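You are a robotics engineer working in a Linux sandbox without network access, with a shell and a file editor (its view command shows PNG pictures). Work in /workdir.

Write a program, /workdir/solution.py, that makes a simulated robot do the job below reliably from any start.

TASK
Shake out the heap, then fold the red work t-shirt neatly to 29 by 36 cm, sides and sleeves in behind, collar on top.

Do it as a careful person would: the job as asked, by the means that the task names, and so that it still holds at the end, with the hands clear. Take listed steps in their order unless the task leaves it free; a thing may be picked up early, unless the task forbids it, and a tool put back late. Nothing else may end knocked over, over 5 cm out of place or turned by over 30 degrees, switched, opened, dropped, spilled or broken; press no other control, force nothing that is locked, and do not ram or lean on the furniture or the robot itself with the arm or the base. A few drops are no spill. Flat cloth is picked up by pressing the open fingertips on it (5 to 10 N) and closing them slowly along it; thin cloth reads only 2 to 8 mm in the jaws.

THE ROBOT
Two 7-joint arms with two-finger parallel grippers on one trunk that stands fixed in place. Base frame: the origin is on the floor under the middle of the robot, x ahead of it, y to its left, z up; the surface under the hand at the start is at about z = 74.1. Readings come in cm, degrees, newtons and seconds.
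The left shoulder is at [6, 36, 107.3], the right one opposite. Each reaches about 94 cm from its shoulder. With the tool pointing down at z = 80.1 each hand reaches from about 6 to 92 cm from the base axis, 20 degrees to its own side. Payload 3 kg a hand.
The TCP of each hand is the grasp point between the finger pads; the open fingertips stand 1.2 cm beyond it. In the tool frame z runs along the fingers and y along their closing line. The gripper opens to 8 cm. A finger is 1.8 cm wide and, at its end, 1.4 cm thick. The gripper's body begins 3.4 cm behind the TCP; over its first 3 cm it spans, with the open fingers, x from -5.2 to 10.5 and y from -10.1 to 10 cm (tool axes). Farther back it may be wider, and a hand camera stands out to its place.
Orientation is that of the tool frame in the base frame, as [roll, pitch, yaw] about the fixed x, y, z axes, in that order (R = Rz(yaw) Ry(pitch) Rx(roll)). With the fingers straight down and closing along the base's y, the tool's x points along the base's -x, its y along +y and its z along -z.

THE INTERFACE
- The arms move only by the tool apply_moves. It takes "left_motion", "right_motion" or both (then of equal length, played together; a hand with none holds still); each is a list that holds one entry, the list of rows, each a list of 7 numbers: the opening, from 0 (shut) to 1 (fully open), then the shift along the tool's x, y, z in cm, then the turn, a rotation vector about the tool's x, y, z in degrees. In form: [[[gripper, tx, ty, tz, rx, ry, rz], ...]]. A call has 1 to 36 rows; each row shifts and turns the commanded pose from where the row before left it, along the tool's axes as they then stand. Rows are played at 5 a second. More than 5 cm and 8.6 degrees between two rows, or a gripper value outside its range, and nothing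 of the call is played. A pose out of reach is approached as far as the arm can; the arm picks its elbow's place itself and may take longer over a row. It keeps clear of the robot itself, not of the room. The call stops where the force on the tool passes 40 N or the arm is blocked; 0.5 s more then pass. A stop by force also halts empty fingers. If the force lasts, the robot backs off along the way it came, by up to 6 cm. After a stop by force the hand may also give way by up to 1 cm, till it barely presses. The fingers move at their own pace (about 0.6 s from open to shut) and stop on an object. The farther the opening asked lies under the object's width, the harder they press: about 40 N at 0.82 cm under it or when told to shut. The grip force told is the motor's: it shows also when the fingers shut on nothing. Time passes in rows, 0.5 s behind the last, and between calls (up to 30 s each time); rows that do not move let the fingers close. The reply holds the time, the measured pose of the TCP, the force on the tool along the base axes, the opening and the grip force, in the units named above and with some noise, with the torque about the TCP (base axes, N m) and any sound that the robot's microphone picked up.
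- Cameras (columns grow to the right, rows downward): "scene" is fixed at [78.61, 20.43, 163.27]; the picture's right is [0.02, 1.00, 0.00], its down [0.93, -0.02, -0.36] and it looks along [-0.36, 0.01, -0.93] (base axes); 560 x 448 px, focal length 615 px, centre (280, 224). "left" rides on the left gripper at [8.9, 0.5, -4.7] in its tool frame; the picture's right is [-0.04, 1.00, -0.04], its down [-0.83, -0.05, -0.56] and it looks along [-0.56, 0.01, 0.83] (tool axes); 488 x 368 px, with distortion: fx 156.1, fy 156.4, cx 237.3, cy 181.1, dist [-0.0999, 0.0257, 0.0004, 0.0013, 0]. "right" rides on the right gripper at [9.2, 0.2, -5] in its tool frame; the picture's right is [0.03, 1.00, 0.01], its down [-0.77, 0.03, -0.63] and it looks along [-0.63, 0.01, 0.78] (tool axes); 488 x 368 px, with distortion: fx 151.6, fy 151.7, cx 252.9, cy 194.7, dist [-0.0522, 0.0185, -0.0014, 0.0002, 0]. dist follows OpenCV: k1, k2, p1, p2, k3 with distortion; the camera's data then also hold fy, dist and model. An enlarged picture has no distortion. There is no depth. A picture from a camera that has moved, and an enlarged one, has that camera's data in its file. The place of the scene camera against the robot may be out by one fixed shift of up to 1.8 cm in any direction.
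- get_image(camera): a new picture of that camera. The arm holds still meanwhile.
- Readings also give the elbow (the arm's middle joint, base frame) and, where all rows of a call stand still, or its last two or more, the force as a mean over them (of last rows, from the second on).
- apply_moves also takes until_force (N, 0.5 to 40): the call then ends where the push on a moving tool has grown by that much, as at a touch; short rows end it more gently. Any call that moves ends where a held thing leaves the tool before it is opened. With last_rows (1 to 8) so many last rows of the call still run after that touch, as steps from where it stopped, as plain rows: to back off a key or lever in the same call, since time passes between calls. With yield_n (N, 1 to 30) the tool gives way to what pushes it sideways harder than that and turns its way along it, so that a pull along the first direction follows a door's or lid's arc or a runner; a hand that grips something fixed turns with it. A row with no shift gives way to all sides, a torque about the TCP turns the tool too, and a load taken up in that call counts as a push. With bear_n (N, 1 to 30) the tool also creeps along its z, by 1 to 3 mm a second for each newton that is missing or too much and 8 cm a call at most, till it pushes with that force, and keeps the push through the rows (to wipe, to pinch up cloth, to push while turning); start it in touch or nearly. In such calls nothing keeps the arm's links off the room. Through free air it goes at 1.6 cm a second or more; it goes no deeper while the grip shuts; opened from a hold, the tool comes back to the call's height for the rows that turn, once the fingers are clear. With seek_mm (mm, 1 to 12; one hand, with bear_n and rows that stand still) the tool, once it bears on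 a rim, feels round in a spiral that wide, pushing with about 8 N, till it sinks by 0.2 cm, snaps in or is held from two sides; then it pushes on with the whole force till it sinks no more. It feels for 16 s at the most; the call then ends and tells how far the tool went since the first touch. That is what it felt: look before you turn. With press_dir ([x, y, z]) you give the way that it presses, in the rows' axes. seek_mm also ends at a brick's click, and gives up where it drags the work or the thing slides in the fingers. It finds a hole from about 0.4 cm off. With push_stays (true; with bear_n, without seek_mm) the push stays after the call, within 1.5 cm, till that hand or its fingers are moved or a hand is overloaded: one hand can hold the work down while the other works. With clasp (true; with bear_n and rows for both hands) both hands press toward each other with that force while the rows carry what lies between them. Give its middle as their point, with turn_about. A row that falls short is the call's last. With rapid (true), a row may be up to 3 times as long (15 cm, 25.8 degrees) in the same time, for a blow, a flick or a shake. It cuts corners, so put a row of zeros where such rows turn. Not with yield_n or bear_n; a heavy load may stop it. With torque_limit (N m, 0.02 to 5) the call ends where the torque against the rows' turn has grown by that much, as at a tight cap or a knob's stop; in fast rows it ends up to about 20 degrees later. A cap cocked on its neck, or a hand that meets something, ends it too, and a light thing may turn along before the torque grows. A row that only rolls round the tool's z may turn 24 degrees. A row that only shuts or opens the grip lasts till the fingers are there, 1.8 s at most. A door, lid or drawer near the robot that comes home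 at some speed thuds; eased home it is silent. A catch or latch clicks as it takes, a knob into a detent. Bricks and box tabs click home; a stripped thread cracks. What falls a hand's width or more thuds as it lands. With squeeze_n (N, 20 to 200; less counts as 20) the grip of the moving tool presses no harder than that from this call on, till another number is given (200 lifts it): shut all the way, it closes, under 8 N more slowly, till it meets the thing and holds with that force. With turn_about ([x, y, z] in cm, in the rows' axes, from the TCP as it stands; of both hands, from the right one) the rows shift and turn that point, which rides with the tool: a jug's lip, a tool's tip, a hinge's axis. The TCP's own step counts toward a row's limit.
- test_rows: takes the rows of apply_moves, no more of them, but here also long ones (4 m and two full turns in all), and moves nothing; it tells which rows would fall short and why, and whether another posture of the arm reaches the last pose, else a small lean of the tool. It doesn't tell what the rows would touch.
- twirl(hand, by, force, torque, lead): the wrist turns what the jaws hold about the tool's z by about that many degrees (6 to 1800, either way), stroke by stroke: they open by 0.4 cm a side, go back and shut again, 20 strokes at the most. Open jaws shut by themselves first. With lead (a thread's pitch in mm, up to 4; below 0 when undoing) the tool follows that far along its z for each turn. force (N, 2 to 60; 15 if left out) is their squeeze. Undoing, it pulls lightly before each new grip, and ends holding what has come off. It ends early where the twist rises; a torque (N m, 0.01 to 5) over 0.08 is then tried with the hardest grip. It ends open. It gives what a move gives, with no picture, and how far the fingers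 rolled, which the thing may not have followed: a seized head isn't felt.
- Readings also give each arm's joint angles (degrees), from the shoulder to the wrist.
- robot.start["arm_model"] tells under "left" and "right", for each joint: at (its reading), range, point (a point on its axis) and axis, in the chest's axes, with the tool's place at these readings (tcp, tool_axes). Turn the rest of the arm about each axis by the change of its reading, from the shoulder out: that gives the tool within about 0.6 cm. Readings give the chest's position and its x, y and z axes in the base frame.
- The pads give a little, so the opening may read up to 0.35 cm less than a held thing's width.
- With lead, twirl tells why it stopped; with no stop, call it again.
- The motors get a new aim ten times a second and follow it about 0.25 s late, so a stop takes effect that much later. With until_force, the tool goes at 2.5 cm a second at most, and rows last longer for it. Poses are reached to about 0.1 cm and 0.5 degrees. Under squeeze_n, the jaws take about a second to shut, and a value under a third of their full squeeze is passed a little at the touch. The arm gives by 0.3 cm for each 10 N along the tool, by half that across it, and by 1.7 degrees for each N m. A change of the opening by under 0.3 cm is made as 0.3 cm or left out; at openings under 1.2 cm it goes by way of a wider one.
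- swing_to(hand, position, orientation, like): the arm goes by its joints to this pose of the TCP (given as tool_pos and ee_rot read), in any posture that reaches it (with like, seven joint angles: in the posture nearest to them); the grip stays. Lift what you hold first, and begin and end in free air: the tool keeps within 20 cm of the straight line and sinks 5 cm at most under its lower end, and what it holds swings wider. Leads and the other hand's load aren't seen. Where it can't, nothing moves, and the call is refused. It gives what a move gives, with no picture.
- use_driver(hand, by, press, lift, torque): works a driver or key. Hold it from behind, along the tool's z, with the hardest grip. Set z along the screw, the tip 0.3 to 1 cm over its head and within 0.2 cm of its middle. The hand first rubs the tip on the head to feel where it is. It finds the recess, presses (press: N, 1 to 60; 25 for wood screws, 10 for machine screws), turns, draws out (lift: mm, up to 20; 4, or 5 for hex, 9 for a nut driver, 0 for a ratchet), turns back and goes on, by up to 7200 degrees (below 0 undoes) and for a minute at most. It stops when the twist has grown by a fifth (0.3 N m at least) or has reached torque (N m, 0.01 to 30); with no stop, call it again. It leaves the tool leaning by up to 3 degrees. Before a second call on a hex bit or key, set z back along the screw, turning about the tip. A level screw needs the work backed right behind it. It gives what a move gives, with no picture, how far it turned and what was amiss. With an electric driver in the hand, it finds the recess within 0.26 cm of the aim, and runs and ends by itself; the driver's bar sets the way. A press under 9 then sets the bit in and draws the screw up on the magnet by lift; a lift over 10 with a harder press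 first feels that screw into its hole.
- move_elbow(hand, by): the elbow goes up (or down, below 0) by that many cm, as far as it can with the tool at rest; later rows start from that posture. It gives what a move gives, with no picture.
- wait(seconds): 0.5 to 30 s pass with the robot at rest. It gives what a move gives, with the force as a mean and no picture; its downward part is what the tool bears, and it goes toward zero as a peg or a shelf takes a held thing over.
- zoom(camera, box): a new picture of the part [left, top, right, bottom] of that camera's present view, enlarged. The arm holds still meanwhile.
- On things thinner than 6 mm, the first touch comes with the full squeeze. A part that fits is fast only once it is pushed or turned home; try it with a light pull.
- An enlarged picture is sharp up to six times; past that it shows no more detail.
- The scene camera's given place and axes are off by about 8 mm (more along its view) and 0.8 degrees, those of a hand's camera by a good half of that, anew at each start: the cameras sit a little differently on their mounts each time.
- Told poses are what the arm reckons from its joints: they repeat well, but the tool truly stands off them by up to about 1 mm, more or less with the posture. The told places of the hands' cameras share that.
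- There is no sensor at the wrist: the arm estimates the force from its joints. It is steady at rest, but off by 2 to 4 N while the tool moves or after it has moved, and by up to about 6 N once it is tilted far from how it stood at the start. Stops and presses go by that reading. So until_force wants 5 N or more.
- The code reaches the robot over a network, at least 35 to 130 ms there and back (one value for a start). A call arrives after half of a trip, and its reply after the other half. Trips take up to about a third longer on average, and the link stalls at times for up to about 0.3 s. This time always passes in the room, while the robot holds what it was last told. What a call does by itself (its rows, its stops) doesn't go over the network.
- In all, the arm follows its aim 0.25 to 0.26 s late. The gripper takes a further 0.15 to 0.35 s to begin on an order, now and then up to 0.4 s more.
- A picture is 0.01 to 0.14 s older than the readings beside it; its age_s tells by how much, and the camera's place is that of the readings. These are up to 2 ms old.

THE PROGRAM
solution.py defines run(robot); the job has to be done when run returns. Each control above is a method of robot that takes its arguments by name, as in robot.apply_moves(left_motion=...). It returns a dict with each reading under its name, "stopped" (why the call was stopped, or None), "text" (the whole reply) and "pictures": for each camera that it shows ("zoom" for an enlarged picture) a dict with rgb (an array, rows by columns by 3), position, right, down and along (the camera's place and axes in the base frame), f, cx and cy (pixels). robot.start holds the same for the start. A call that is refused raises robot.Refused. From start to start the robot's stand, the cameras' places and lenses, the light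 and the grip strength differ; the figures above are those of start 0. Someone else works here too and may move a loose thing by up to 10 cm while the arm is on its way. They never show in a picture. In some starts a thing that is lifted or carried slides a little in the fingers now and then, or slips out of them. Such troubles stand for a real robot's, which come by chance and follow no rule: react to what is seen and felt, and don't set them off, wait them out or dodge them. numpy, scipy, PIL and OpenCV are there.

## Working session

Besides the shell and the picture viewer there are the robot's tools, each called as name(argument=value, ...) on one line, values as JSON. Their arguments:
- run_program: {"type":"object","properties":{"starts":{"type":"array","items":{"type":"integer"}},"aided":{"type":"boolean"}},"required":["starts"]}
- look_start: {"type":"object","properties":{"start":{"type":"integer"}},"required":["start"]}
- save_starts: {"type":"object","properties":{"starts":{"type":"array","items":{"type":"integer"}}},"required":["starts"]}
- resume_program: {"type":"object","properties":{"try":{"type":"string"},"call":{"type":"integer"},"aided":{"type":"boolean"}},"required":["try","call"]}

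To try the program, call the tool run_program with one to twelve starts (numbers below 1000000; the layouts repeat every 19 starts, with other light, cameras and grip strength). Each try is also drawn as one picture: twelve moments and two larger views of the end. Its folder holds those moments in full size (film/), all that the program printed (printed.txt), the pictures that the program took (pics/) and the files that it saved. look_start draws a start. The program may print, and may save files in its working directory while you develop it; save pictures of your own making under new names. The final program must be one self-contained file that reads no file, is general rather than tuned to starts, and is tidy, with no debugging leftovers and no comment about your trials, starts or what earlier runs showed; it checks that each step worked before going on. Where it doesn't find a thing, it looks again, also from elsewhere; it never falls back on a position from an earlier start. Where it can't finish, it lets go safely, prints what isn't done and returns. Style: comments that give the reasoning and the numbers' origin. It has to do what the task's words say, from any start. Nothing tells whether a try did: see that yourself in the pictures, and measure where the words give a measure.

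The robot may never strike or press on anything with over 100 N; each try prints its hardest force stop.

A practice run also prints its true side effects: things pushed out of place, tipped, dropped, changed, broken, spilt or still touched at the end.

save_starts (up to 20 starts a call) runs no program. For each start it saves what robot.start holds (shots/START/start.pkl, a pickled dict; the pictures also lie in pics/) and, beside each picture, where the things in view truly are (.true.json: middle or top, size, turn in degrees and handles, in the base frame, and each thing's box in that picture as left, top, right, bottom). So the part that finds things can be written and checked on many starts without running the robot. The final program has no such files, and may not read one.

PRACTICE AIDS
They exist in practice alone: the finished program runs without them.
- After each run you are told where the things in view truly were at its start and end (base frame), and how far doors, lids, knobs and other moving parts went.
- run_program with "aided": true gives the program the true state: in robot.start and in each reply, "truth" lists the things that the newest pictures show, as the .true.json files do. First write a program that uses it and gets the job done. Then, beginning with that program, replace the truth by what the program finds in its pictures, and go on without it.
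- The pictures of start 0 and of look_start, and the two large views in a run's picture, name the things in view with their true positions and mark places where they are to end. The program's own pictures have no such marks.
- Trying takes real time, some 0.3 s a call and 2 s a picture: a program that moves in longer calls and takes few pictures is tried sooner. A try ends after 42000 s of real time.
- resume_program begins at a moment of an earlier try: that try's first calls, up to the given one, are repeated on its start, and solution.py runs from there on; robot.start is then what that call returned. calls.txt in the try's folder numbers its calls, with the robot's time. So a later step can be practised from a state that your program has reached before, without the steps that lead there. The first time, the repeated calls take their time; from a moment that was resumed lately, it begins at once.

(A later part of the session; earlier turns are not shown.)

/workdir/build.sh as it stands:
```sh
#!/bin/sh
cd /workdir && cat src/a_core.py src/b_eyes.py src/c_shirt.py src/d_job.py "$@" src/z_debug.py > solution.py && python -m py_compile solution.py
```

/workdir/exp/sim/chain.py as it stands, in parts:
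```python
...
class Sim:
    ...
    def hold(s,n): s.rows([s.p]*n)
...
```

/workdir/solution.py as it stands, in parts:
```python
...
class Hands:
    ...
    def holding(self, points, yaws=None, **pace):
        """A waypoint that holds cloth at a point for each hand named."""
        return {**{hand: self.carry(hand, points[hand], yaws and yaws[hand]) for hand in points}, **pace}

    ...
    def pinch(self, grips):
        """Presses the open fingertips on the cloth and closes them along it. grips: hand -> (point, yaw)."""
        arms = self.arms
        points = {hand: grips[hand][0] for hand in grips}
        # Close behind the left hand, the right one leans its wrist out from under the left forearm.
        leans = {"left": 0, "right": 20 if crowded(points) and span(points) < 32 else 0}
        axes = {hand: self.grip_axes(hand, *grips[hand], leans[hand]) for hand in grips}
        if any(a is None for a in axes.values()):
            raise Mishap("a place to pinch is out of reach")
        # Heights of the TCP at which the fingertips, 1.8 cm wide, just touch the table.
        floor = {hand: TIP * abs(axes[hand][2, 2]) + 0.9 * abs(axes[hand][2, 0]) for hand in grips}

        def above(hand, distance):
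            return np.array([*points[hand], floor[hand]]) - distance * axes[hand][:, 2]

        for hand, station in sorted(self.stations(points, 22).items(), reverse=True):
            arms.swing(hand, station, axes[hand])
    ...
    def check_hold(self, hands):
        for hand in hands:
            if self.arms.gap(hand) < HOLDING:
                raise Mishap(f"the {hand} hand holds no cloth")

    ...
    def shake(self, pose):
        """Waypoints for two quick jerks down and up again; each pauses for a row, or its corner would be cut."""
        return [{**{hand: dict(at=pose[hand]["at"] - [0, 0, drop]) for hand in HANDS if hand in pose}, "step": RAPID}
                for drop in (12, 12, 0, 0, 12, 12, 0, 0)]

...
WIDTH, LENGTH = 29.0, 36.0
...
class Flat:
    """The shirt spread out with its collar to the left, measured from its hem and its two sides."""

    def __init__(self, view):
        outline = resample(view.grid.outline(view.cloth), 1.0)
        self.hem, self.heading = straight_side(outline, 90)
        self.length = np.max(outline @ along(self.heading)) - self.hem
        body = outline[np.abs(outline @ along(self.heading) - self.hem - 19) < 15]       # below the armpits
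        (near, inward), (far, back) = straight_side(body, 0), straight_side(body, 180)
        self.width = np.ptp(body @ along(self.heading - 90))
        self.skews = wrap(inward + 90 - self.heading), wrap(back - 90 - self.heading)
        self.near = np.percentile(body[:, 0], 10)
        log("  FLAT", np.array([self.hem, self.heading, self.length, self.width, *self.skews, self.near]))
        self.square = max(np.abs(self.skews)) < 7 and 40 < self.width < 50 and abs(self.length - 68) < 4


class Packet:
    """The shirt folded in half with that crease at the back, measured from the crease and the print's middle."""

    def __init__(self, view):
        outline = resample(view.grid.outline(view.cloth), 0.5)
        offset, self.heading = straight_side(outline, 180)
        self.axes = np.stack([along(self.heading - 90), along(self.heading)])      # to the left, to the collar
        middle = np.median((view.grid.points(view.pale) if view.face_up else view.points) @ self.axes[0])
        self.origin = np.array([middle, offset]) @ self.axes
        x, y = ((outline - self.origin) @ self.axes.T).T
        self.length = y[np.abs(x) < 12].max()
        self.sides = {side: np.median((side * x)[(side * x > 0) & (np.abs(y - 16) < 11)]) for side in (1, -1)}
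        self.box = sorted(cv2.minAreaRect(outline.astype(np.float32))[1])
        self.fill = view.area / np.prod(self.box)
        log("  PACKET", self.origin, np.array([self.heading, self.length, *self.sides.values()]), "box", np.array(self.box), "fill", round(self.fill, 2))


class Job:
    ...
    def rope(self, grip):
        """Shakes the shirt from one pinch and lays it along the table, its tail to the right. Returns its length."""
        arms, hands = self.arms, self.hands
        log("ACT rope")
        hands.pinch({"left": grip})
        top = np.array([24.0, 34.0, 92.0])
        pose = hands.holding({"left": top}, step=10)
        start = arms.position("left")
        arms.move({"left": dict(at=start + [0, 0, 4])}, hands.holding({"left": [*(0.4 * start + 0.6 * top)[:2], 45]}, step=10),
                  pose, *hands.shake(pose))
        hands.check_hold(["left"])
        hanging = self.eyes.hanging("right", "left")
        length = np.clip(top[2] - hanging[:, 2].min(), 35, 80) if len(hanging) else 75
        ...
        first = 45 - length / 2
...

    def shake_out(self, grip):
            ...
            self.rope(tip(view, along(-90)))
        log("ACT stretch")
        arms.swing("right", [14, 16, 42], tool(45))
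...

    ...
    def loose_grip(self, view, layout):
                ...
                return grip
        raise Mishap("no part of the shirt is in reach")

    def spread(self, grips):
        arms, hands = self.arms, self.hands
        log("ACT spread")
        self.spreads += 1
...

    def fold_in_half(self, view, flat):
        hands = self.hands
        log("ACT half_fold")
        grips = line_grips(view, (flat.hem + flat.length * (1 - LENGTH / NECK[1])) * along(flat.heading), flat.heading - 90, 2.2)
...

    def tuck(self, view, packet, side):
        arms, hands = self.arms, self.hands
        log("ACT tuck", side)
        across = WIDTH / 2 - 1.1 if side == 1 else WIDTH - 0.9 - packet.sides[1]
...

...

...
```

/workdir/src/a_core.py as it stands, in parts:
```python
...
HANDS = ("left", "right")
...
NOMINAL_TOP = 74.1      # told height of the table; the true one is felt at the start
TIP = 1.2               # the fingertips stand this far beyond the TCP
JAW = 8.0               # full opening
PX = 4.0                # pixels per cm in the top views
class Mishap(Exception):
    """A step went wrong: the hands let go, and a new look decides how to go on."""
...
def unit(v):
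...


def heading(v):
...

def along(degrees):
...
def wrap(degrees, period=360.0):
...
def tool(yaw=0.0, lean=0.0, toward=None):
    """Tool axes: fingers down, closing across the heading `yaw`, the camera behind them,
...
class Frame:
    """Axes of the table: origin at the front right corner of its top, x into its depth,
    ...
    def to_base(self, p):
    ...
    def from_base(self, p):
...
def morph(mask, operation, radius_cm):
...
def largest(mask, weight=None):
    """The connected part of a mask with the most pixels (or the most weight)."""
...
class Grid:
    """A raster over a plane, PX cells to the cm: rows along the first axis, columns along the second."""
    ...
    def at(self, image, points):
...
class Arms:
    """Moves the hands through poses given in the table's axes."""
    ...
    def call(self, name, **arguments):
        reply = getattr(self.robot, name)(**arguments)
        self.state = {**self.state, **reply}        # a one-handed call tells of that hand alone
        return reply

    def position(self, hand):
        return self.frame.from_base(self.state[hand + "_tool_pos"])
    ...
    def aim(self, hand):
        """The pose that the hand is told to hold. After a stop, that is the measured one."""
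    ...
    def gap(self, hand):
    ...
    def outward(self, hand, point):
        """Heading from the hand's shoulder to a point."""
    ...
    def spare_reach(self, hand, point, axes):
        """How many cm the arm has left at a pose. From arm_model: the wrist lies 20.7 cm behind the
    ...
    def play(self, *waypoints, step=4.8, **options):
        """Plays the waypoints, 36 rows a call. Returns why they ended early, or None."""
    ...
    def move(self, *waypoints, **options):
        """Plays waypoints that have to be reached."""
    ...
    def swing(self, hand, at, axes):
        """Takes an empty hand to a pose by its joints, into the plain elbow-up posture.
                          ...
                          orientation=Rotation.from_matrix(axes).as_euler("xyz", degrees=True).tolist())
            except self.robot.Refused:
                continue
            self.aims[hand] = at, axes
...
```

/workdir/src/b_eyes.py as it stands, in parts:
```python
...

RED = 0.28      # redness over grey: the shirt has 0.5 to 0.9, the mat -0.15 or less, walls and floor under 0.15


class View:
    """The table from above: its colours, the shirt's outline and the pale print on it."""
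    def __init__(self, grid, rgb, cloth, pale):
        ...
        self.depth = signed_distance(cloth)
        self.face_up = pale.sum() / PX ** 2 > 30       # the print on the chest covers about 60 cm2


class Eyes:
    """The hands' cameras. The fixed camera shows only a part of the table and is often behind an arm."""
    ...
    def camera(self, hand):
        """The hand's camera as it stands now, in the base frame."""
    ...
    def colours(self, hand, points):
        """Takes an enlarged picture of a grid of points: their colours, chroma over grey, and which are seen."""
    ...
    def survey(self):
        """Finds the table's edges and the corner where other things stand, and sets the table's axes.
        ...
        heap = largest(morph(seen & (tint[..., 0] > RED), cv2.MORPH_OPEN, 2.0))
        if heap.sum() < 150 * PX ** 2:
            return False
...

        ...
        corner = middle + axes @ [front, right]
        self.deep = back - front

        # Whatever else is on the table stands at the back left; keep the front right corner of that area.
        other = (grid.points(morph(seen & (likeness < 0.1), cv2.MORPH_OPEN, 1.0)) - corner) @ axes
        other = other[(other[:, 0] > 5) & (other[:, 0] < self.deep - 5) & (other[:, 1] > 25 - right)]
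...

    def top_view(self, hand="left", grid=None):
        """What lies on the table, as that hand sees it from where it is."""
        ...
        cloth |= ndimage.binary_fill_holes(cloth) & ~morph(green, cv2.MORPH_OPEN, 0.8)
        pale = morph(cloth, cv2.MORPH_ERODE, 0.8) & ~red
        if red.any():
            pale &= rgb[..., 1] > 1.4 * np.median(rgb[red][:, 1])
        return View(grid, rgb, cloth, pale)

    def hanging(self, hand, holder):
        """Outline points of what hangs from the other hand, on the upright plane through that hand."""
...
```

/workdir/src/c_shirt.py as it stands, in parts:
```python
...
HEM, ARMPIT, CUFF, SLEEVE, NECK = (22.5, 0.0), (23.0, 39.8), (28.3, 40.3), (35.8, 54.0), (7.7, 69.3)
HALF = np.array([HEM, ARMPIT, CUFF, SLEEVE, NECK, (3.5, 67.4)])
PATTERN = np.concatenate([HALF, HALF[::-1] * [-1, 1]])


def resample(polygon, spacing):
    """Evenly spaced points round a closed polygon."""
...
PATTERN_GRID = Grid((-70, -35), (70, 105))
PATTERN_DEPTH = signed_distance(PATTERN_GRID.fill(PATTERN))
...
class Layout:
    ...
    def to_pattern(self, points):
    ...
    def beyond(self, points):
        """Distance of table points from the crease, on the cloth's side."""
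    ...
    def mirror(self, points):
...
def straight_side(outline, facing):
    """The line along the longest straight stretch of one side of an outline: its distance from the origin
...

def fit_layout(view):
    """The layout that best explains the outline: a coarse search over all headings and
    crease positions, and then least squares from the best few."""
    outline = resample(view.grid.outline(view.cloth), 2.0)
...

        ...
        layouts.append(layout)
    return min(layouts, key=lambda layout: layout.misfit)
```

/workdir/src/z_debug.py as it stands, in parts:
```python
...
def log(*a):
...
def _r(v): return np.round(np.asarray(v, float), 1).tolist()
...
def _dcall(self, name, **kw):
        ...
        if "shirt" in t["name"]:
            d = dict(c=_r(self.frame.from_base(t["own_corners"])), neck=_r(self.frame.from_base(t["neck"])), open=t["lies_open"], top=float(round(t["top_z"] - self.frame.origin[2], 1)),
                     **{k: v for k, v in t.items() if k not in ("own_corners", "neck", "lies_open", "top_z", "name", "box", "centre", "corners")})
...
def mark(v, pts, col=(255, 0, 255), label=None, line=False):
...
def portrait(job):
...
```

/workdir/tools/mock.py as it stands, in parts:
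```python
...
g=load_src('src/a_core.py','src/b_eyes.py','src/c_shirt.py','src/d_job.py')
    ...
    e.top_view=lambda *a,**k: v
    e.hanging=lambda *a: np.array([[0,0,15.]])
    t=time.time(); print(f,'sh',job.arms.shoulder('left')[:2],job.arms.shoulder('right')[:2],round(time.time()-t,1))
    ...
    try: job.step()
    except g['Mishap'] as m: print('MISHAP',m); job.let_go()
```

View /workdir/view/a.png

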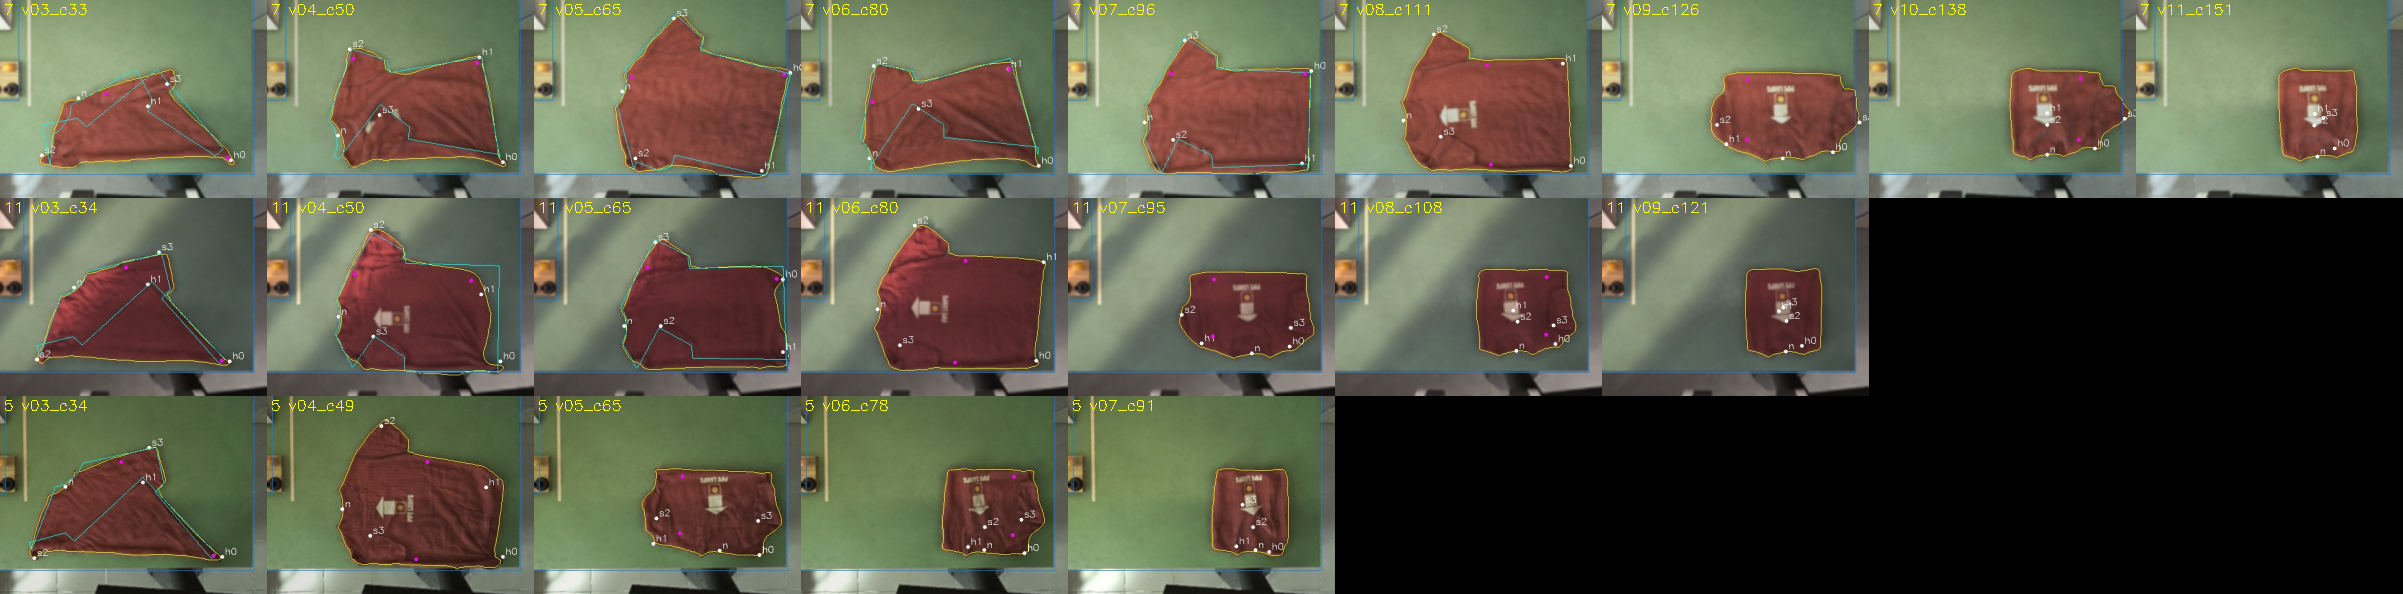

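```bash
cd /workdir && cp -r src exp/src_v5 && cat > src/d_job.py <<'E'


# ---------------------------------------------------------------- where to pinch
# A grip is a point on the table and the heading of the pleat that the fingers gather there.

def tip(view, direction):
    """The grip on the cloth's outermost point toward a heading: 3 cm in, where both fingertips find cloth."""
    if view.area == 0:
        raise Mishap("no cloth is in view")
    end = view.points[np.argmax(view.points @ along(direction))]
    inward = unit(view.points[np.linalg.norm(view.points - end, axis=1) < 7].mean(0) - end)
    return end + 3.0 * inward, heading(inward)


def side_grips(view, layout, side):
    """Grips on one side of the shirt, the right hand's on the hem's corner and the left hand's on the
    shoulder; held by these, it hangs open like a flag. None if either is hidden."""
    corner = layout.place([side * HEM[0], 0])
    shoulder = [side * 22.0, np.interp(22.0, *zip(NECK, SLEEVE)) - 2.8]     # over the side seam, just inside the edge
    twin = layout.to_pattern(layout.mirror(layout.spread(shoulder)))        # what the crease lays on the same spot
    shoulder = layout.place(shoulder)
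    # A corner at the crease is the shirt's right end; one across from the crease is its back right corner.
    right = tip(view, -45 if layout.beyond(corner) > 20 else -90)
    if (np.linalg.norm(right[0] - corner) > 16 or layout.beyond(shoulder) < 15
            or PATTERN_GRID.at(PATTERN_DEPTH, twin)[0] > -1.5 or view.grid.at(view.depth, shoulder)[0] < -3):
        return None
    rim = view.grid.points(np.abs(view.depth - 2.5) < 0.2)                  # half a pinch inside the outline
    left = rim[np.argmin(np.linalg.norm(rim - shoulder, axis=1))]
    line = left - right[0]                                                  # 56 cm long in the pattern
    if not (40 < np.linalg.norm(line) < 70 and 20 < heading(line) < 130):   # else the arms would cross
        return None
    return {"left": (left, heading(line)), "right": (right[0], heading(line) if layout.beyond(corner) > 20 else right[1])}


def line_grips(view, point, yaw):
    """Grips on both ends of a fold line across the cloth; its heading points to the left hand's end."""
    line = point + np.arange(-100, 100, 0.1)[:, None] * along(yaw)
    line = line[(view.grid.at(view.depth, line) > 2.2) & (line.min(1) > 2)]     # on the cloth, and on the table
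    if len(line) < 300:
        raise Mishap("the fold line crosses less than 30 cm of cloth")
    return {"left": (line[-1], yaw), "right": (line[0], yaw)}


def span(points):
    """How far apart the hands' points lie, seen from above."""
    return float(np.linalg.norm(np.subtract(points["left"], points["right"])[:2]))


def crowded(points):
    """Whether the hands are so nearly one behind the other that the arms are in each other's way:
    a gripper is 20 cm wide, and wants some room."""
    return len(points) == 2 and points["left"][1] - points["right"][1] < 28


# ---------------------------------------------------------------- handling cloth

PINCH = 5.0         # opening for a pinch: it gathers a pleat half as high, about the length of the pads
HOLDING = 0.08      # least gap that tells of cloth in the jaws: empty they read 0, with thin cloth 0.2 to 0.8
RAPID = 14.5        # cm a row for shakes; the interface allows 15
LOW = TIP + 1.0     # height of the TCP when cloth is put down: the fingertips stay 1 cm off the table


class Hands:
    """Pinching, carrying, laying down and letting go of cloth."""

    def __init__(self, arms):
        self.arms = arms

    def yaws(self):
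        return {hand: heading(self.arms.axes(hand)[:, 1]) - 90 for hand in HANDS}

    def places(self):
        return {hand: self.arms.position(hand)[:2] for hand in HANDS}

    def grip_axes(self, hand, point, yaw, least_lean=0):
        """Tool axes for a grip, or None if it is off the table or out of reach. Far out the tool has to lean,
        by 20 degrees at most so that its camera clears the table, and last of all to turn outward."""
        out = self.arms.outward(hand, point)
        for lean, share in ((0, 1), (5, 1), (10, 1), (15, 1), (20, 1), (20, 0.6), (20, 0.3), (20, 0)):
            axes = tool(out + share * wrap(yaw - out, 180), max(lean, least_lean))
            if min(point) > 0.5 and self.arms.spare_reach(hand, [*point, TIP], axes) > 0:
                return axes
        return None

    def can_pinch(self, grips):
        return all(self.grip_axes(hand, *grips[hand]) is not None for hand in grips)

    def carry(self, hand, point, yaw=None, least_lean=0):
        """The pose in which a hand holds cloth at a point. From about the shoulder's height up, and far out,
        the tool leans outward: that keeps the wrist within its range and adds to the reach."""
        out = self.arms.outward(hand, point)
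        yaw = out if yaw is None else yaw
        for lean in np.arange(max(np.clip(point[2] - 28, 0, 75), least_lean), 91, 5):
            if self.arms.spare_reach(hand, point, tool(yaw, lean, out)) > 1.5:
                break
        return dict(at=np.array(point, float), axes=tool(yaw, lean, out), lean=lean)

    def holding(self, points, yaws=None, **pace):
        """A waypoint that holds cloth at a point for each hand named."""
        return {**{hand: self.carry(hand, points[hand], yaws and yaws[hand]) for hand in points}, **pace}

    def farthest(self, hand, start, ahead, distance, height):
        """The point so far ahead of a start, or the last one before it that is in reach and over the table."""
        for out in np.arange(distance, -0.1, -0.5):
            point = [*(start + out * ahead), height]
            if point[0] >= 2 and self.arms.spare_reach(hand, point, self.carry(hand, point)["axes"]) > 1:
                break
        return point

    def stations(self, points, height):
        """Places above the points where each arm is clear of the other, and neither folded up nor stretched."""
        points = {hand: np.array(point[:2], float) for hand, point in points.items()}
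        if crowded(points):
            points = {"left": points["left"] + [0, 14], "right": points["right"] - [0, 22]}
        stations = {}
        for hand, point in points.items():
            shoulder = self.arms.shoulder(hand)[:2]
            distance = np.clip(np.linalg.norm(point - shoulder), 40, 72)
            stations[hand] = np.array([*(shoulder + distance * unit(point - shoulder)), height])
        return stations

    def pinch(self, grips):
        """Presses the open fingertips on the cloth and closes them slowly along it."""
        arms = self.arms
        points = {hand: grips[hand][0] for hand in grips}
        # Close behind the left hand, the right one leans its wrist out from under the left forearm.
        leans = {"left": 0, "right": 20 if crowded(points) and span(points) < 32 else 0}
        axes = {hand: self.grip_axes(hand, *grips[hand], leans[hand]) for hand in grips}
        if any(axes[hand] is None for hand in grips):
            raise Mishap("a place to pinch is out of reach")
        # Heights of the TCP at which the fingertips, 1.8 cm wide, just touch the table.
        floor = {hand: TIP * abs(axes[hand][2, 2]) + 0.9 * abs(axes[hand][2, 0]) for hand in grips}

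        def above(hand, distance, **more):
            return dict(at=np.array([*points[hand], floor[hand]]) - distance * axes[hand][:, 2], **more)

        def clearance(hand):
            return arms.position(hand)[2] - floor[hand]

        stations = self.stations(points, 22)
        for hand in sorted(grips, reverse=True):        # the right hand first: the left arm may come above it
            arms.swing(hand, stations[hand], axes[hand])
        arms.move({hand: above(hand, 9, opening=PINCH) for hand in grips})
        arms.play({hand: above(hand, 0.9) for hand in grips})
        # The arm gives 0.3 cm for 10 N, so aiming at the table presses flat cloth with about 7 N.
        # Where thicker cloth ends the call early, each hand goes on by that much give at most.
        if arms.play({hand: above(hand, 0.03) for hand in grips}, step=0.3, until_force=9):
            arms.play({hand: above(hand, max(clearance(hand) - 0.35, 0.03)) for hand in grips})
        # Fingers must not scrape along the bare table: where no cloth holds them off it, they hover.
        bare = [hand for hand in grips if clearance(hand) < 0.11]
        if bare:
            log("  BARE", bare)
            arms.play({hand: above(hand, 0.18) for hand in bare})
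        if arms.play(*({hand: dict(opening=gap) for hand in grips} for gap in (3.4, 1.8, 0))):
            # A stop by force halts the fingers: ease off, and give them 0.8 s to shut.
            arms.play({hand: dict(at=arms.position(hand) + [0, 0, 0.1], opening=0) for hand in grips}, {"rows": 4})
        self.check_hold(grips)

    def check_hold(self, hands):
        for hand in hands:
            if self.arms.gap(hand) < HOLDING:
                raise Mishap(f"the {hand} hand holds no cloth")

    def release(self, hands):
        """Opens the fingers, but not so wide that they push the cloth, and lifts them clear."""
        arms = self.arms
        arms.play({hand: dict(opening=3.5) for hand in hands})
        stations = self.stations({hand: arms.position(hand) for hand in hands}, 18)
        arms.play({hand: dict(at=arms.position(hand) - 5 * arms.axes(hand)[:, 2]) for hand in hands},
                  {**{hand: dict(at=stations[hand]) for hand in hands}, "step": 8})

    def shake(self, pose):
        """Waypoints for two quick jerks down and up again; each pauses for a row, or its corner would be cut."""
        return [{**{hand: dict(at=pose[hand]["at"] - [0, 0, drop]) for hand in HANDS if hand in pose}, "step": RAPID}
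                for drop in (12, 12, 0, 0, 12, 12, 0, 0)]

    def hang(self, depth, longest, middle, yaws=None):
        """Lifts cloth that hangs `depth` from both hands so high that a shake clears the table, draws its top edge
        taut (to `longest` at most) and shakes it. Returns how far apart the hands then are."""
        arms = self.arms
        width = span(self.places()) - 2         # slack on the way up, while the tools lean

        def pose(height, **pace):
            points = {"left": [22, middle + width / 2, height], "right": [22, middle - width / 2, height]}
            return self.holding(points, yaws, **pace)

        arms.move({hand: dict(at=arms.position(hand) - 4 * arms.axes(hand)[:, 2]) for hand in HANDS},
                  pose(30, step=7), pose(depth + 14, step=9))
        self.check_hold(HANDS)
        # 6 N is about the least pull that the arms can feel; by then they have gone 1.5 cm too far.
        pull = np.array([0, max(longest - width, 2) / 2, 0])
        arms.play({"left": dict(at=arms.aim("left")[0] + pull), "right": dict(at=arms.aim("right")[0] - pull)},
                  step=0.5, until_force=6)
        self.check_hold(HANDS)
        log("  TAUT", round(width, 1), round(span(self.places()), 1))
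        width = max(width, span(self.places()) - 1.5)
        arms.move(pose(depth + 14), *self.shake(pose(depth + 14)))
        return width

    def fling(self, ends, ahead, depth, yaws=None):
        """Lays down what hangs `depth` from both hands, and lets go of it at the ends. The hands swing it ahead and
        drop for two rows, a third of its period, so that its lower edge lands at the far end of the swing.
        Then they come back and down at about 45 degrees, which pays the cloth out flat."""
        top, throw = 1.16 * depth, depth + 1.5
        back = np.linspace((throw - 3.5, top - 13), (4, 5), round(depth / 9) + 1)
        path = [(throw, top, 9), (throw - 1.5, top - 5.5, RAPID), *((*point, RAPID) for point in back), (0, LOW, 3)]
        waypoints = []
        for out, height, step in path:
            # A tool rights itself by 18 degrees a row at most: more would add rows and spoil the timing.
            waypoints.append({"step": step, **{
                hand: self.carry(hand, self.farthest(hand, ends[hand], ahead, out, height), yaws and yaws[hand],
                                 waypoints[-1][hand]["lean"] - 18 if waypoints else 0) for hand in HANDS}})
            log("    LAY", *(np.append(waypoints[-1][hand]["at"], waypoints[-1][hand]["lean"]) for hand in HANDS))
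        self.arms.move(*waypoints)
        self.check_hold(HANDS)
        self.release(HANDS)

    def let_go(self):
        """Lowers whatever the hands hold onto the table, opens them and takes each to its own side."""
        arms = self.arms
        homes = {"left": [22, 62], "right": [18, 22]}       # in easy reach, and a heap's radius inside the table
        holders = [hand for hand in HANDS if HOLDING < arms.gap(hand) < 2.5 and arms.position(hand)[2] > 8]
        if any(arms.position(hand)[2] > 30 for hand in holders):
            arms.play(self.holding({hand: [*homes[hand], arms.position(hand)[2]] for hand in holders}),
                      self.holding({hand: [*homes[hand], 8] for hand in holders}), step=7)
        elif holders:
            arms.play({hand: dict(at=[*arms.position(hand)[:2], 8]) for hand in holders})
        busy = [hand for hand in HANDS if arms.gap(hand) < 3 or arms.position(hand)[2] < 12]
        if busy:
            self.release(busy)
        for hand, side in (("right", -10), ("left", 10)):
            arms.play({hand: dict(at=[homes[hand][0], homes[hand][1] + side, 35])})


# ---------------------------------------------------------------- the job

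MOST_STEPS = 40     # the job takes 5 or 6 steps if each works at once; the rest is for doing them again
LOOSE, SPREAD, HALVED, HALF_TUCKED, FOLDED = "loose", "spread out", "folded in half", "folded but for one side", "folded"


class Job:
    """Looks at the shirt before each step, and goes on only if the step before has left it as it should."""

    def __init__(self, robot):
        self.arms = Arms(robot)
        self.eyes = Eyes(self.arms)
        self.hands = Hands(self.arms)
        self.table_known = False
        self.stage = LOOSE
        self.steps = self.shakes = 0
        self.spreads = self.mishaps = 0         # in a row

    def park(self):
        """Takes the right hand out of the way, to where its camera sees what hangs from the left one."""
        frame, place = self.arms.frame, [40, -52, 112]
        if np.linalg.norm(frame.to_base(self.arms.position("right")) - place) > 2:
            self.arms.swing("right", frame.from_base(place), frame.axes.T @ tool(80, 62))

    def lookouts(self, places):
        """Takes the left camera to one place after another. From 65 cm up it sees the table's whole depth;
        the tool leans because the camera is mounted at a slant."""
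        self.park()
        for place in places:
            self.arms.swing("left", [*place, 65], tool(180, 22, 0))
            yield place

    def look(self):
        for _ in self.lookouts([(31, 48), (20, 25), (20, 75)]):
            view = self.eyes.top_view()
            if view.area > LEAST_AREA:
                return view
        raise Mishap("the shirt is not to be seen on the table")

    def find_table(self):
        """Sets the table's axes: its edges by sight, and its height by a touch well clear of the heap."""
        arms = self.arms
        arms.frame = Frame([0, 0, NOMINAL_TOP], 0.0)
        if not any(self.eyes.survey() for _ in self.lookouts([(60, 27), (52, 5), (52, 50)])):
            raise Mishap("no table with a red heap on it is in view")
        view = self.eyes.top_view()
        spot = max([(16, 80), (12, 30)], key=lambda spot: -view.grid.at(view.depth, spot)[0])
        arms.swing("left", [*spot, 22], tool(0))
        arms.move({"left": dict(at=[*spot, TIP + 2.3], opening=JAW)})       # the told height is good to about 1 cm
        touched = arms.play({"left": dict(at=[*spot, TIP - 2.7])}, step=0.14, until_force=6)
        height = arms.position("left")[2] - TIP
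        arms.move({"left": dict(at=[*spot, 22])})
        if not touched or height > 2:
            raise Mishap("the table was not felt where it should be")
        arms.frame.origin[2] += height
        self.table_known = True
        log("TABLE", np.round(arms.frame.origin, 2).tolist(), heading(arms.frame.axes[:, 0]), self.eyes.deep, self.eyes.clutter)

    def loose_grip(self, view):
        """Where to pick the shirt up for a shake. A heap is taken by its sharpest tip, which is likely a corner.
        A shirt that was shaken before is taken by its right end, which hung lowest and so is a corner for sure;
        every third time by its far end instead, lest the same tangle come back for ever."""
        grips = sorted((tip(view, direction) for direction in range(0, 360, 10)),
                       key=lambda grip: np.sum(np.linalg.norm(view.points - grip[0], axis=1) < 9))
        if view.area > 1000:        # twice a heap's
            grips.insert(0, tip(view, 0 if self.shakes % 3 == 0 else -90))
        grips = [grip for grip in grips if self.hands.can_pinch({"left": grip})]
        if not grips:
            raise Mishap("no part of the shirt is in reach")
        return grips[9 * self.mishaps % len(grips)]         # after a mishap, somewhere else

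    def rope(self, grip):
        """Shakes the shirt from one pinch of the left hand, so that it hangs as a rope, and lays that along the
        table with its tail to the right. The hand keeps hold. Returns whether it fell out to its full length."""
        arms, hands = self.arms, self.hands
        log("ACT rope")
        hands.pinch({"left": grip})
        top = np.array([24.0, 34.0, DIAGONAL + 12])         # clear of the table through the shakes
        pose = hands.holding({"left": top}, step=10)
        start = arms.position("left")
        arms.move({"left": dict(at=start + [0, 0, 4])},
                  hands.holding({"left": [*(0.4 * start + 0.6 * top)[:2], 45]}, step=10), pose, *hands.shake(pose))
        hands.check_hold(["left"])
        length = np.clip(self.eyes.hanging_length(), 35, DIAGONAL)
        log("  HANG", top, "L", round(length, 1))
        # Held anywhere near a corner, it hangs 60 cm or more. A shorter rope is thick, and is laid farther in.
        full = length > 58
        lane, tail = 16 if full else 26, 45 - length / 2
        arms.move(hands.holding({"left": [lane, tail, length + 7]}),
                  hands.holding({"left": [lane - 1, tail + length + 10, 3]}), step=8)
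        hands.check_hold(["left"])
        return full

    def shake_out(self, view):
        """Ropes the shirt, takes the rope's tail as well and lays the shirt out between the two. As a rule they
        are a sleeve and the opposite corner of the hem, and it then lies flat but for a crease between them."""
        arms, hands = self.arms, self.hands
        grip = self.loose_grip(view)
        mark(view, [grip[0]])
        self.stage, self.spreads = LOOSE, 0
        self.shakes += 1
        if not self.rope(grip):
            hands.release(["left"])
            self.rope(tip(self.look(), -90))
        log("ACT stretch")
        arms.swing("right", [14, 16, 42], tool(45))         # above the tail, to see it
        hands.pinch({"right": tip(self.eyes.top_view("right", Grid((-12, -12), (60, 80))), -90)})
        depth = 48      # of the other sleeve below the diagonal
        width = hands.hang(depth, DIAGONAL + 2, middle=42)
        left = min(12 + width, self.eyes.clutter[1] - 6)
        hands.fling({"left": np.array([7.0, left]), "right": np.array([7.0, left - width])}, along(0), depth)

    def spread(self, grips):
        """Lifts the shirt by one side, shakes it and lays it out with that side along the table's front edge and
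        the collar to the left. It comes to lie on its other face."""
        arms, hands = self.arms, self.hands
        log("ACT spread")
        self.spreads += 1
        hands.pinch(grips)
        self.stage = LOOSE
        depth = HEM[0] + SLEEVE[0] - 2.3        # from the grips to the other sleeve's tip
        width = hands.hang(depth, 62, middle=42)
        # The far side, 43 cm on, has to stay within the 79.5 cm that a hand reaches along the table.
        near = {hand: np.clip(arms.shoulder(hand)[0] + 79.5 - 43, 2, 4.5) for hand in HANDS}
        hands.fling({"left": np.array([near["left"], 9 + width]), "right": np.array([near["right"], 9])}, along(0), depth)
        self.stage = SPREAD

    def fold_in_half(self, view, flat):
        """Lifts the shirt by both ends of the line across its middle, turns it by a quarter and lays it down
        from the front: the hem's half comes to lie underneath, the collar on top and toward the robot."""
        hands = self.hands
        log("ACT half_fold")
        share = 1 - (LENGTH - 0.3) / NECK[1]        # the tucks draw the packet a little longer
        grips = line_grips(view, (flat.hem + share * flat.length) * along(flat.heading), flat.heading - 90)
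        mark(view, [g[0] for g in grips.values()])
        hands.pinch(grips)
        self.stage = LOOSE
        yaws = {hand: yaw + 90 - grips[hand][1] for hand, yaw in hands.yaws().items()}      # the pleats turn along
        middle = 30     # there both hands reach both sides, and the sleeves are still on the table
        width = hands.hang(LENGTH, span(hands.places()) + 4, middle, yaws)
        ends = {"left": np.array([LENGTH + 3, middle + width / 2]), "right": np.array([LENGTH + 3, middle - width / 2])}
        hands.fling(ends, along(180), LENGTH, yaws)
        self.stage = HALVED

    def tuck(self, packet, side):
        """Folds the left (1) or right (-1) side in behind, sleeve and all: the hands lift its fold line till the
        flap hangs free over the shirt, and lay it back outward, so that the flap lands first and is covered."""
        arms, hands = self.arms, self.hands
        log("ACT tuck", side)
        # The round fold and the pleat's slack put the finished edge about 2 cm outside the pinched line.
        # The second fold is measured from the first, which makes up for any error in that.
        across = (WIDTH / 2 if side == 1 else WIDTH - packet.sides[1]) - 2.0
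        # One hand is at the crease, the other a pinch short of the hem, so that both take both layers.
        grips = {hand: (packet.origin + [side * across, distance] @ packet.axes, packet.heading - 180)
                 for hand, distance in (("left", 3.0), ("right", 25.3))}
        hands.pinch(grips)
        self.stage = LOOSE
        yaw = hands.yaws()["left"]

        def pose(inward, height, **pace):
            left, right = ([*(grips[hand][0] + [-side * inward, taut] @ packet.axes), height + TIP]
                           for hand, taut in zip(HANDS, (-0.5, 0.5)))
            return {"left": hands.carry("left", left, yaw), "right": dict(at=right), **pace}

        # The sleeve hangs 23 cm. Up and down just steeper than 45 degrees, the rest of the shirt is not dragged;
        # the pause at the top lets the flap's swing die down.
        arms.move(pose(1.5, 4), pose(19, 23), pose(23, 24.5, step=2), {"rows": 3},
                  *(pose(*point, step=3) for point in ((17, 17), (9.5, 11), (3.5, 5.5), (0, 1.8))))
        hands.check_hold(HANDS)
        hands.release(HANDS)
        self.stage = HALF_TUCKED if side == 1 else FOLDED

    def in_order(self, packet):
        """Whether the folds so far are right. The sizes may be off by 1.5 cm, and by 1 cm more for each
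        20 steps gone by: starting again gets less and less worth its while."""
        off = 1.5 + self.steps / 20
        left, right = packet.sides[1], packet.sides[-1]
        if self.stage == HALVED:
            shape = min(left, right) > WIDTH / 2 + 4        # there is a flap to tuck on each side
        elif self.stage == HALF_TUCKED:
            shape = abs(left - (WIDTH / 2 - 1.2)) < off + 0.5       # the second tuck draws out 1.2 cm of slack
        else:
            # The sloping shoulders and the neck leave a tenth of the rectangle empty.
            shape = abs(packet.width - WIDTH) < off and abs(left - right) < 3 * off and packet.fill > 0.9 - off / 40
        length = LENGTH if self.stage == FOLDED else LENGTH - 0.7
        return shape and abs(packet.length - length) < off

    def step(self):
        """Looks at the shirt and does what comes next. Returns the finished packet, or None if more is to do."""
        self.steps += 1
        if not self.table_known:
            self.find_table()
        view = self.look()
        if self.stage in (HALVED, HALF_TUCKED, FOLDED):
            packet = Packet(view)
            if view.face_up and self.in_order(packet):
                return packet if self.stage == FOLDED else self.tuck(packet, 1 if self.stage == HALVED else -1)
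            print(f"The shirt is {self.stage}, but not neatly ({packet.width:.1f} by {packet.length:.1f} cm): starting again.")
            return self.shake_out(view)
        if self.stage == SPREAD and view.face_up and view.area > 0.7 * PATTERN_AREA:
            flat = Flat(view)
            if flat.is_smooth(self.spreads):
                return self.fold_in_half(view, flat)
        # Each spreading turns the shirt over, so eight give four chances of a smooth lay with the print up.
        # With one crease it covers half its area; much less is not worth a fit.
        if self.spreads < 8 and view.area > 0.42 * PATTERN_AREA:
            for layout in fit_layouts(view):
                log("  FIT", layout.parameters, "size", round(layout.size, 3), "misfit", round(layout.misfit, 2))
                for side in (1, -1):
                    grips = side_grips(view, layout, side)
                    if grips and self.hands.can_pinch(grips):
                        mark(view, layout.place(resample(PATTERN, 0.5)), (255, 255, 0), line=True)
                        mark(view, [g[0] for g in grips.values()])
                        return self.spread(grips)
        return self.shake_out(view)

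    def recover(self):
        """Lets go after a mishap. A step that fails three times in a row is given up for a fresh shake."""
        self.mishaps += 1
        if self.mishaps >= 3:
            self.stage, self.spreads = LOOSE, np.inf
        try:
            if self.table_known:
                self.hands.let_go()
        except Mishap as trouble:
            print(f"While letting go: {trouble}.")


def run(robot):
    job = Job(robot)
    while job.steps < MOST_STEPS and job.mishaps < 8:
        try:
            packet = job.step()
        except Mishap as trouble:
            log("MISHAP", trouble)
            print(f"Letting go and looking again: {trouble}.")
            job.recover()
            continue
        job.mishaps = 0
        if packet:
            print(f"The shirt is folded, collar on top, to {packet.width:.1f} by {packet.length:.1f} cm.")
            portrait(job)
            return
    print(f"Not done: the shirt is not neatly folded to {WIDTH:.0f} by {LENGTH:.0f} cm. It is left {job.stage}.")
E
python - <<'E'
import re
p='/workdir/src/a_core.py'; s=open(p).read()
s='''"""Shakes out a heaped t-shirt and folds it to 29 by 36 cm, sides and sleeves behind, collar on top.

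1. Shake out. The left hand lifts the heap by one tip and shakes it; the right hand takes the end that
   hung lowest, and the shirt is shaken between both and laid down.
2. Spread. A pattern of the shirt is fitted to its outline. It is lifted by the hem's corner and the
   shoulder of one side, shaken and laid flat, till it lies smooth with the print on its chest up.
3. Fold. Cloth that is lifted along a line hangs folded there, and can be laid down with either part
   underneath. So the hem's half goes behind, and then each side with its sleeve, while the front stays
   on top: the finished packet needs no turning over.

Lengths are in cm and angles in degrees.
"""
'''+s
s=s.replace('''        reply = getattr(self.robot, name)(**arguments)
''','''        try:
            reply = getattr(self.robot, name)(**arguments)
        except self.robot.Refused as refusal:
            raise Mishap(f"{name} was refused ({refusal})") from refusal
''').replace('''            except self.robot.Refused:
                continue''','''            except Mishap:
                continue''')
open(p,'w').write(s)

p='/workdir/src/b_eyes.py'; s=open(p).read()
s=s.replace('''RED = 0.28      # redness over grey: the shirt has 0.5 to 0.9, the mat -0.15 or less, walls and floor under 0.15
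''','''RED = 0.28          # redness over grey: halfway between the shirt's, about 0.7, and the green mat's, about -0.2
LEAST_AREA = 150    # cm2 of red that count as the shirt; a tight heap covers three times as much
''').replace("pale.sum() / PX ** 2 > 30       # the print on the chest covers about 60 cm2","pale.sum() / PX ** 2 > 40       # half the print on the chest")
s=s.replace("if heap.sum() < 150 * PX ** 2:","if heap.sum() < LEAST_AREA * PX ** 2:")
s=s.replace('''        self.deep = back - front
''','''        self.deep = back - front
        if self.deep < 66:      # no room for the shirt, and so more likely a shadow's edge than the table's
            return False
''')
a=s.index("        pale = morph(cloth, cv2.MORPH_ERODE, 0.8) & ~red"); b=s.index("        return View(")
s=s[:a]+'''        pale = morph(cloth, cv2.MORPH_ERODE, 0.8)
        if pale.any():      # sun makes the cloth brighter too, but only the print is also less red
            pale &= (tint[..., 0] < 0.6 * np.median(tint[pale][:, 0])) & (rgb[..., 1] > 1.3 * np.median(rgb[pale][:, 1]))
'''+s[b:]
a=s.index("    def hanging(")
s=s[:a]+'''    def hanging_length(self):
        """How far cloth hangs down from the left hand, as the right camera sees it on an upright plane there."""
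        top = self.arms.position("left")
        sight = unit((top - self.arms.frame.from_base(self.camera("right")["position"]))[:2])
        across = np.array([-sight[1], sight[0], 0.0])
        grid = Grid((-25, -15), (25, top[2] + 5))
        _, tint, seen = self.colours("right", [*top[:2], 0] + grid.x[..., None] * across + grid.y[..., None] * [0, 0, 1])
        red = morph(seen & (tint[..., 0] > RED + 0.1), cv2.MORPH_OPEN, 0.5)     # stricter: there is wood behind it
        points = grid.points(largest(morph(red, cv2.MORPH_CLOSE, 1.0)))
        if len(points) == 0:
            raise Mishap("nothing is seen hanging from the left hand")
        return top[2] - points[:, 1].min()
'''
open(p,'w').write(s)

p='/workdir/src/c_shirt.py'; s=open(p).read()
s=s.replace('''PATTERN = np.concatenate([HALF, HALF[::-1] * [-1, 1]])
''','''PATTERN = np.concatenate([HALF, HALF[::-1] * [-1, 1]])
PATTERN_AREA = cv2.contourArea(PATTERN.astype(np.float32))
DIAGONAL = 80.0     # the longest line in it: from a sleeve's tip to the opposite corner of the hem
''')
s=s.replace('''def fit_layout(view):
    """The layout that best explains the outline: a coarse search over all headings and
    crease positions, and then least squares from the best few."""''','''def fit_layouts(view):
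    """The layouts that explain the outline, best first: a coarse search over all headings and
    crease positions, and then least squares from the best few."""''')
s=s.replace('''    return min(layouts, key=lambda layout: layout.misfit)
''','''    # Wrinkles and a curled corner move the outline by about 1 cm in the mean; a tangle misses by twice that.
    layouts.sort(key=lambda layout: layout.misfit)
    return [layout for layout in layouts if layout.misfit < min(1.25, layouts[0].misfit + 0.15)]


class Flat:
    """The shirt spread out with its collar to the left, measured from its hem and its two sides."""

    def __init__(self, view):
        outline = resample(view.grid.outline(view.cloth), 1.0)
        self.hem, self.heading = straight_side(outline, 90)
        up = outline @ along(self.heading) - self.hem
        body = outline[(up > 4) & (up < ARMPIT[1] - 6)]
        self.length, self.width = up.max(), np.ptp(body @ along(self.heading - 90))
        self.skew = max(abs(wrap(straight_side(body, facing)[1] + 90 - self.heading, 180)) for facing in (0, 180))
        self.openness = view.area / PATTERN_AREA
        log("  FLAT", np.array([self.hem, self.heading, self.length, self.width, self.skew]), round(self.openness, 3))

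    def is_smooth(self, lays):
        """Whether it lies well enough to be folded; the more lays that took, the more is let pass.
        The sleeve on the side that was held lies on the body, so nine tenths is as open as it gets."""
        return (self.openness > 0.88 - 0.015 * lays and self.skew < 5 + 0.6 * lays
                and abs(self.width - 2 * HEM[0]) < 5 and abs(self.length - NECK[1]) < 4 + 0.3 * lays)


class Packet:
    """The shirt folded in half with that crease at the back, measured from the crease and the print's middle."""

    def __init__(self, view):
        outline = resample(view.grid.outline(view.cloth), 0.5)
        offset, self.heading = straight_side(outline, 180)
        self.axes = np.stack([along(self.heading - 90), along(self.heading)])      # to the left, to the collar
        middle = np.median((view.grid.points(view.pale) if view.face_up else view.points) @ self.axes[0])
        self.origin = np.array([middle, offset]) @ self.axes
        x, y = ((outline - self.origin) @ self.axes.T).T
        self.length = y.max()
        self.width = np.ptp(x) - 0.8        # seen from above its left side, the 2 cm high folds show that much wider
        self.fill = view.area / (np.ptp(x) * self.length)
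        flanks = x[np.abs(y / self.length - 0.45) < 0.3]        # between the crease's corners and the shoulders
        self.sides = {1: np.percentile(flanks, 75), -1: -np.percentile(flanks, 25)}
        log("  PACKET", self.origin, np.array([self.heading, self.length, self.width, *self.sides.values()]), "fill", round(self.fill, 2))
''')
open(p,'w').write(s)
p='/workdir/src/z_debug.py'; s=open(p).read()
s=s.replace('''open=t["lies_open"],''','''open=t["lies_open"], k=_r(self.frame.from_base(t["corners"])),''')
s+='''_step = Job.step
def _dstep(self):
    if _time.time() - _T0 > LIMIT + {LOOSE: 0, SPREAD: 900}.get(self.stage, 2500):
        self.look(); self.steps = 999; return None
    return _step(self)
Job.step = _dstep
LIMIT = 6000
'''
open(p,'w').write(s)
E
sed -i 's/e.hanging=lambda \*a: np.array(\[\[0,0,15.\]\])/e.hanging_length=lambda *a: 77.; job.table_known=True; job.spreads=2; job.steps=5/; s/\[.spread.,.halved.,.one side in.,.folded.\]\[int(st\[0\])\]/g[["SPREAD","HALVED","HALF_TUCKED","FOLDED"][int(st[0])]]/; s/job.let_go()/job.recover()/' tools/mock.py
./build.sh && python -c "
import solution; print(solution.PATTERN_AREA)"
python tools/mock.py -v runs/012_start10/v09_c113.pkl:0 runs/012_start3/v06_c73.pkl:0 runs/012_start8/v06_c81.pkl:0 | grep -vE "^    [lr] [1-4] "
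```

```text
3358.9900943374596
runs/012_start10/v09_c113.pkl sh [-17.3  51.5] [-33.5 -18.7] 0.0
  FIT [20.7  8.4 91.   1.   0.7 -0.9] size 0.957 misfit 0.33
ACT spread
  BARE ['left', 'right']
    l 12 [22.  67.7 70. ] lean 42 spare 18.5 near 43
    r 12 [22.  16.3 70. ] lean 42 spare 1.2 near 66
    l 11 [22. 73. 70.] lean 42 spare 18.0 near 43
    r 11 [22. 11. 70.] lean 42 spare 5.8 near 63
  TAUT 51.4 62.0
    l 9 [22.  72.2 70. ] lean 42 spare 18.2 near 44
    r 9 [22.  11.8 70. ] lean 42 spare 7.2 near 63
    LAY [62.  69.5 65.  62. ] [47.5  9.  65.  87. ]
    LAY [60.5 69.5 59.5 49. ] [49.5  9.  59.5 89. ]
    LAY [58.5 69.5 52.  31. ] [51.  9. 52. 76.]
    LAY [50.2 69.5 44.1 16.1] [48.6  9.  44.1 58. ]
    LAY [41.8 69.5 36.3  8.3] [40.3  9.  36.3 40. ]
    LAY [33.5 69.5 28.5  0.5] [32.   9.  28.5 22. ]
    LAY [25.2 69.5 20.7  0. ] [23.6  9.  20.7  4. ]
    LAY [16.8 69.5 12.8  0. ] [15.3  9.  12.8  0. ]
    LAY [ 8.5 69.5  5.   0. ] [7. 9. 5. 0.]
    LAY [ 4.5 69.5  2.2  0. ] [3.  9.  2.2 0. ]
    l 15 [ 4.5 69.5  2.2] lean 0 spare 2.3 near 28
    r 15 [3.  9.  2.2] lean 0 spare 1.1 near 46
runs/012_start3/v06_c73.pkl sh [-31.5  53.8] [-20.8 -17.4] 0.0
  FIT [22.4  9.3 88.2  1.  -0.2 -1.6] size 0.969 misfit 0.27
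ACT spread
  BARE ['left', 'right']
    l 13 [22.  68.5 70. ] lean 42 spare 1.0 near 55
    r 13 [22.  15.5 70. ] lean 42 spare 9.8 near 54
    l 9 [22. 73. 70.] lean 42 spare 11.2 near 56
    r 9 [22. 11. 70.] lean 42 spare 13.1 near 51
  TAUT 53.1 62.0
    l 9 [22.  72.3 70. ] lean 42 spare 11.4 near 57
    r 9 [22.  11.7 70. ] lean 42 spare 14.2 near 52
    LAY [52.5 69.5 65.  87. ] [60.5  9.  65.  87. ]
    LAY [54.5 69.5 59.5 89. ] [60.5  9.  59.5 69. ]
    LAY [56.  69.5 52.  76. ] [58.5  9.  52.  51. ]
    LAY [50.2 69.5 44.1 58. ] [50.2  9.  44.1 33. ]
    LAY [41.8 69.5 36.3 40. ] [41.8  9.  36.3 15. ]
    LAY [33.5 69.5 28.5 22. ] [33.5  9.  28.5  0.5]
    LAY [25.2 69.5 20.7  4. ] [25.2  9.  20.7  0. ]
    LAY [16.8 69.5 12.8  0. ] [16.8  9.  12.8  0. ]
    LAY [ 8.5 69.5  5.   0. ] [8.5 9.  5.  0. ]
    LAY [ 4.5 69.5  2.2  0. ] [4.5 9.  2.2 0. ]
    l 15 [ 4.5 69.5  2.2] lean 0 spare 1.2 near 39
    r 15 [4.5 9.  2.2] lean 0 spare 1.3 near 37
runs/012_start8/v06_c81.pkl sh [-24.  53.] [-21.5 -18.9] 0.0
  FIT [23.9  7.7 88.8  1.   1.4 -0.1] size 0.982 misfit 0.22
ACT spread
  BARE ['left', 'right']
    l 12 [22.  68.8 70. ] lean 42 spare 6.6 near 49
    r 12 [22.  15.2 70. ] lean 42 spare 6.4 near 55
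    l 9 [22. 73. 70.] lean 42 spare 15.1 near 49
    r 9 [22. 11. 70.] lean 42 spare 12.4 near 53
  TAUT 53.6 62.0
    l 9 [22.  72.2 70. ] lean 42 spare 15.3 near 50
    r 9 [22.  11.8 70. ] lean 42 spare 13.4 near 53
    LAY [60.  69.5 65.  87. ] [59.5  9.  65.  87. ]
    LAY [60.5 69.5 59.5 69. ] [60.5  9.  59.5 74. ]
    LAY [58.5 69.5 52.  51. ] [58.5  9.  52.  56. ]
    LAY [50.2 69.5 44.1 33. ] [50.2  9.  44.1 38. ]
    LAY [41.8 69.5 36.3 15. ] [41.8  9.  36.3 20. ]
    LAY [33.5 69.5 28.5  0.5] [33.5  9.  28.5  2. ]
    LAY [25.2 69.5 20.7  0. ] [25.2  9.  20.7  0. ]
    LAY [16.8 69.5 12.8  0. ] [16.8  9.  12.8  0. ]
    LAY [ 8.5 69.5  5.   0. ] [8.5 9.  5.  0. ]
    LAY [ 4.5 69.5  2.2  0. ] [4.5 9.  2.2 0. ]
    l 15 [ 4.5 69.5  2.2] lean 0 spare 1.3 near 33
    r 15 [4.5 9.  2.2] lean 0 spare 1.2 near 38
```

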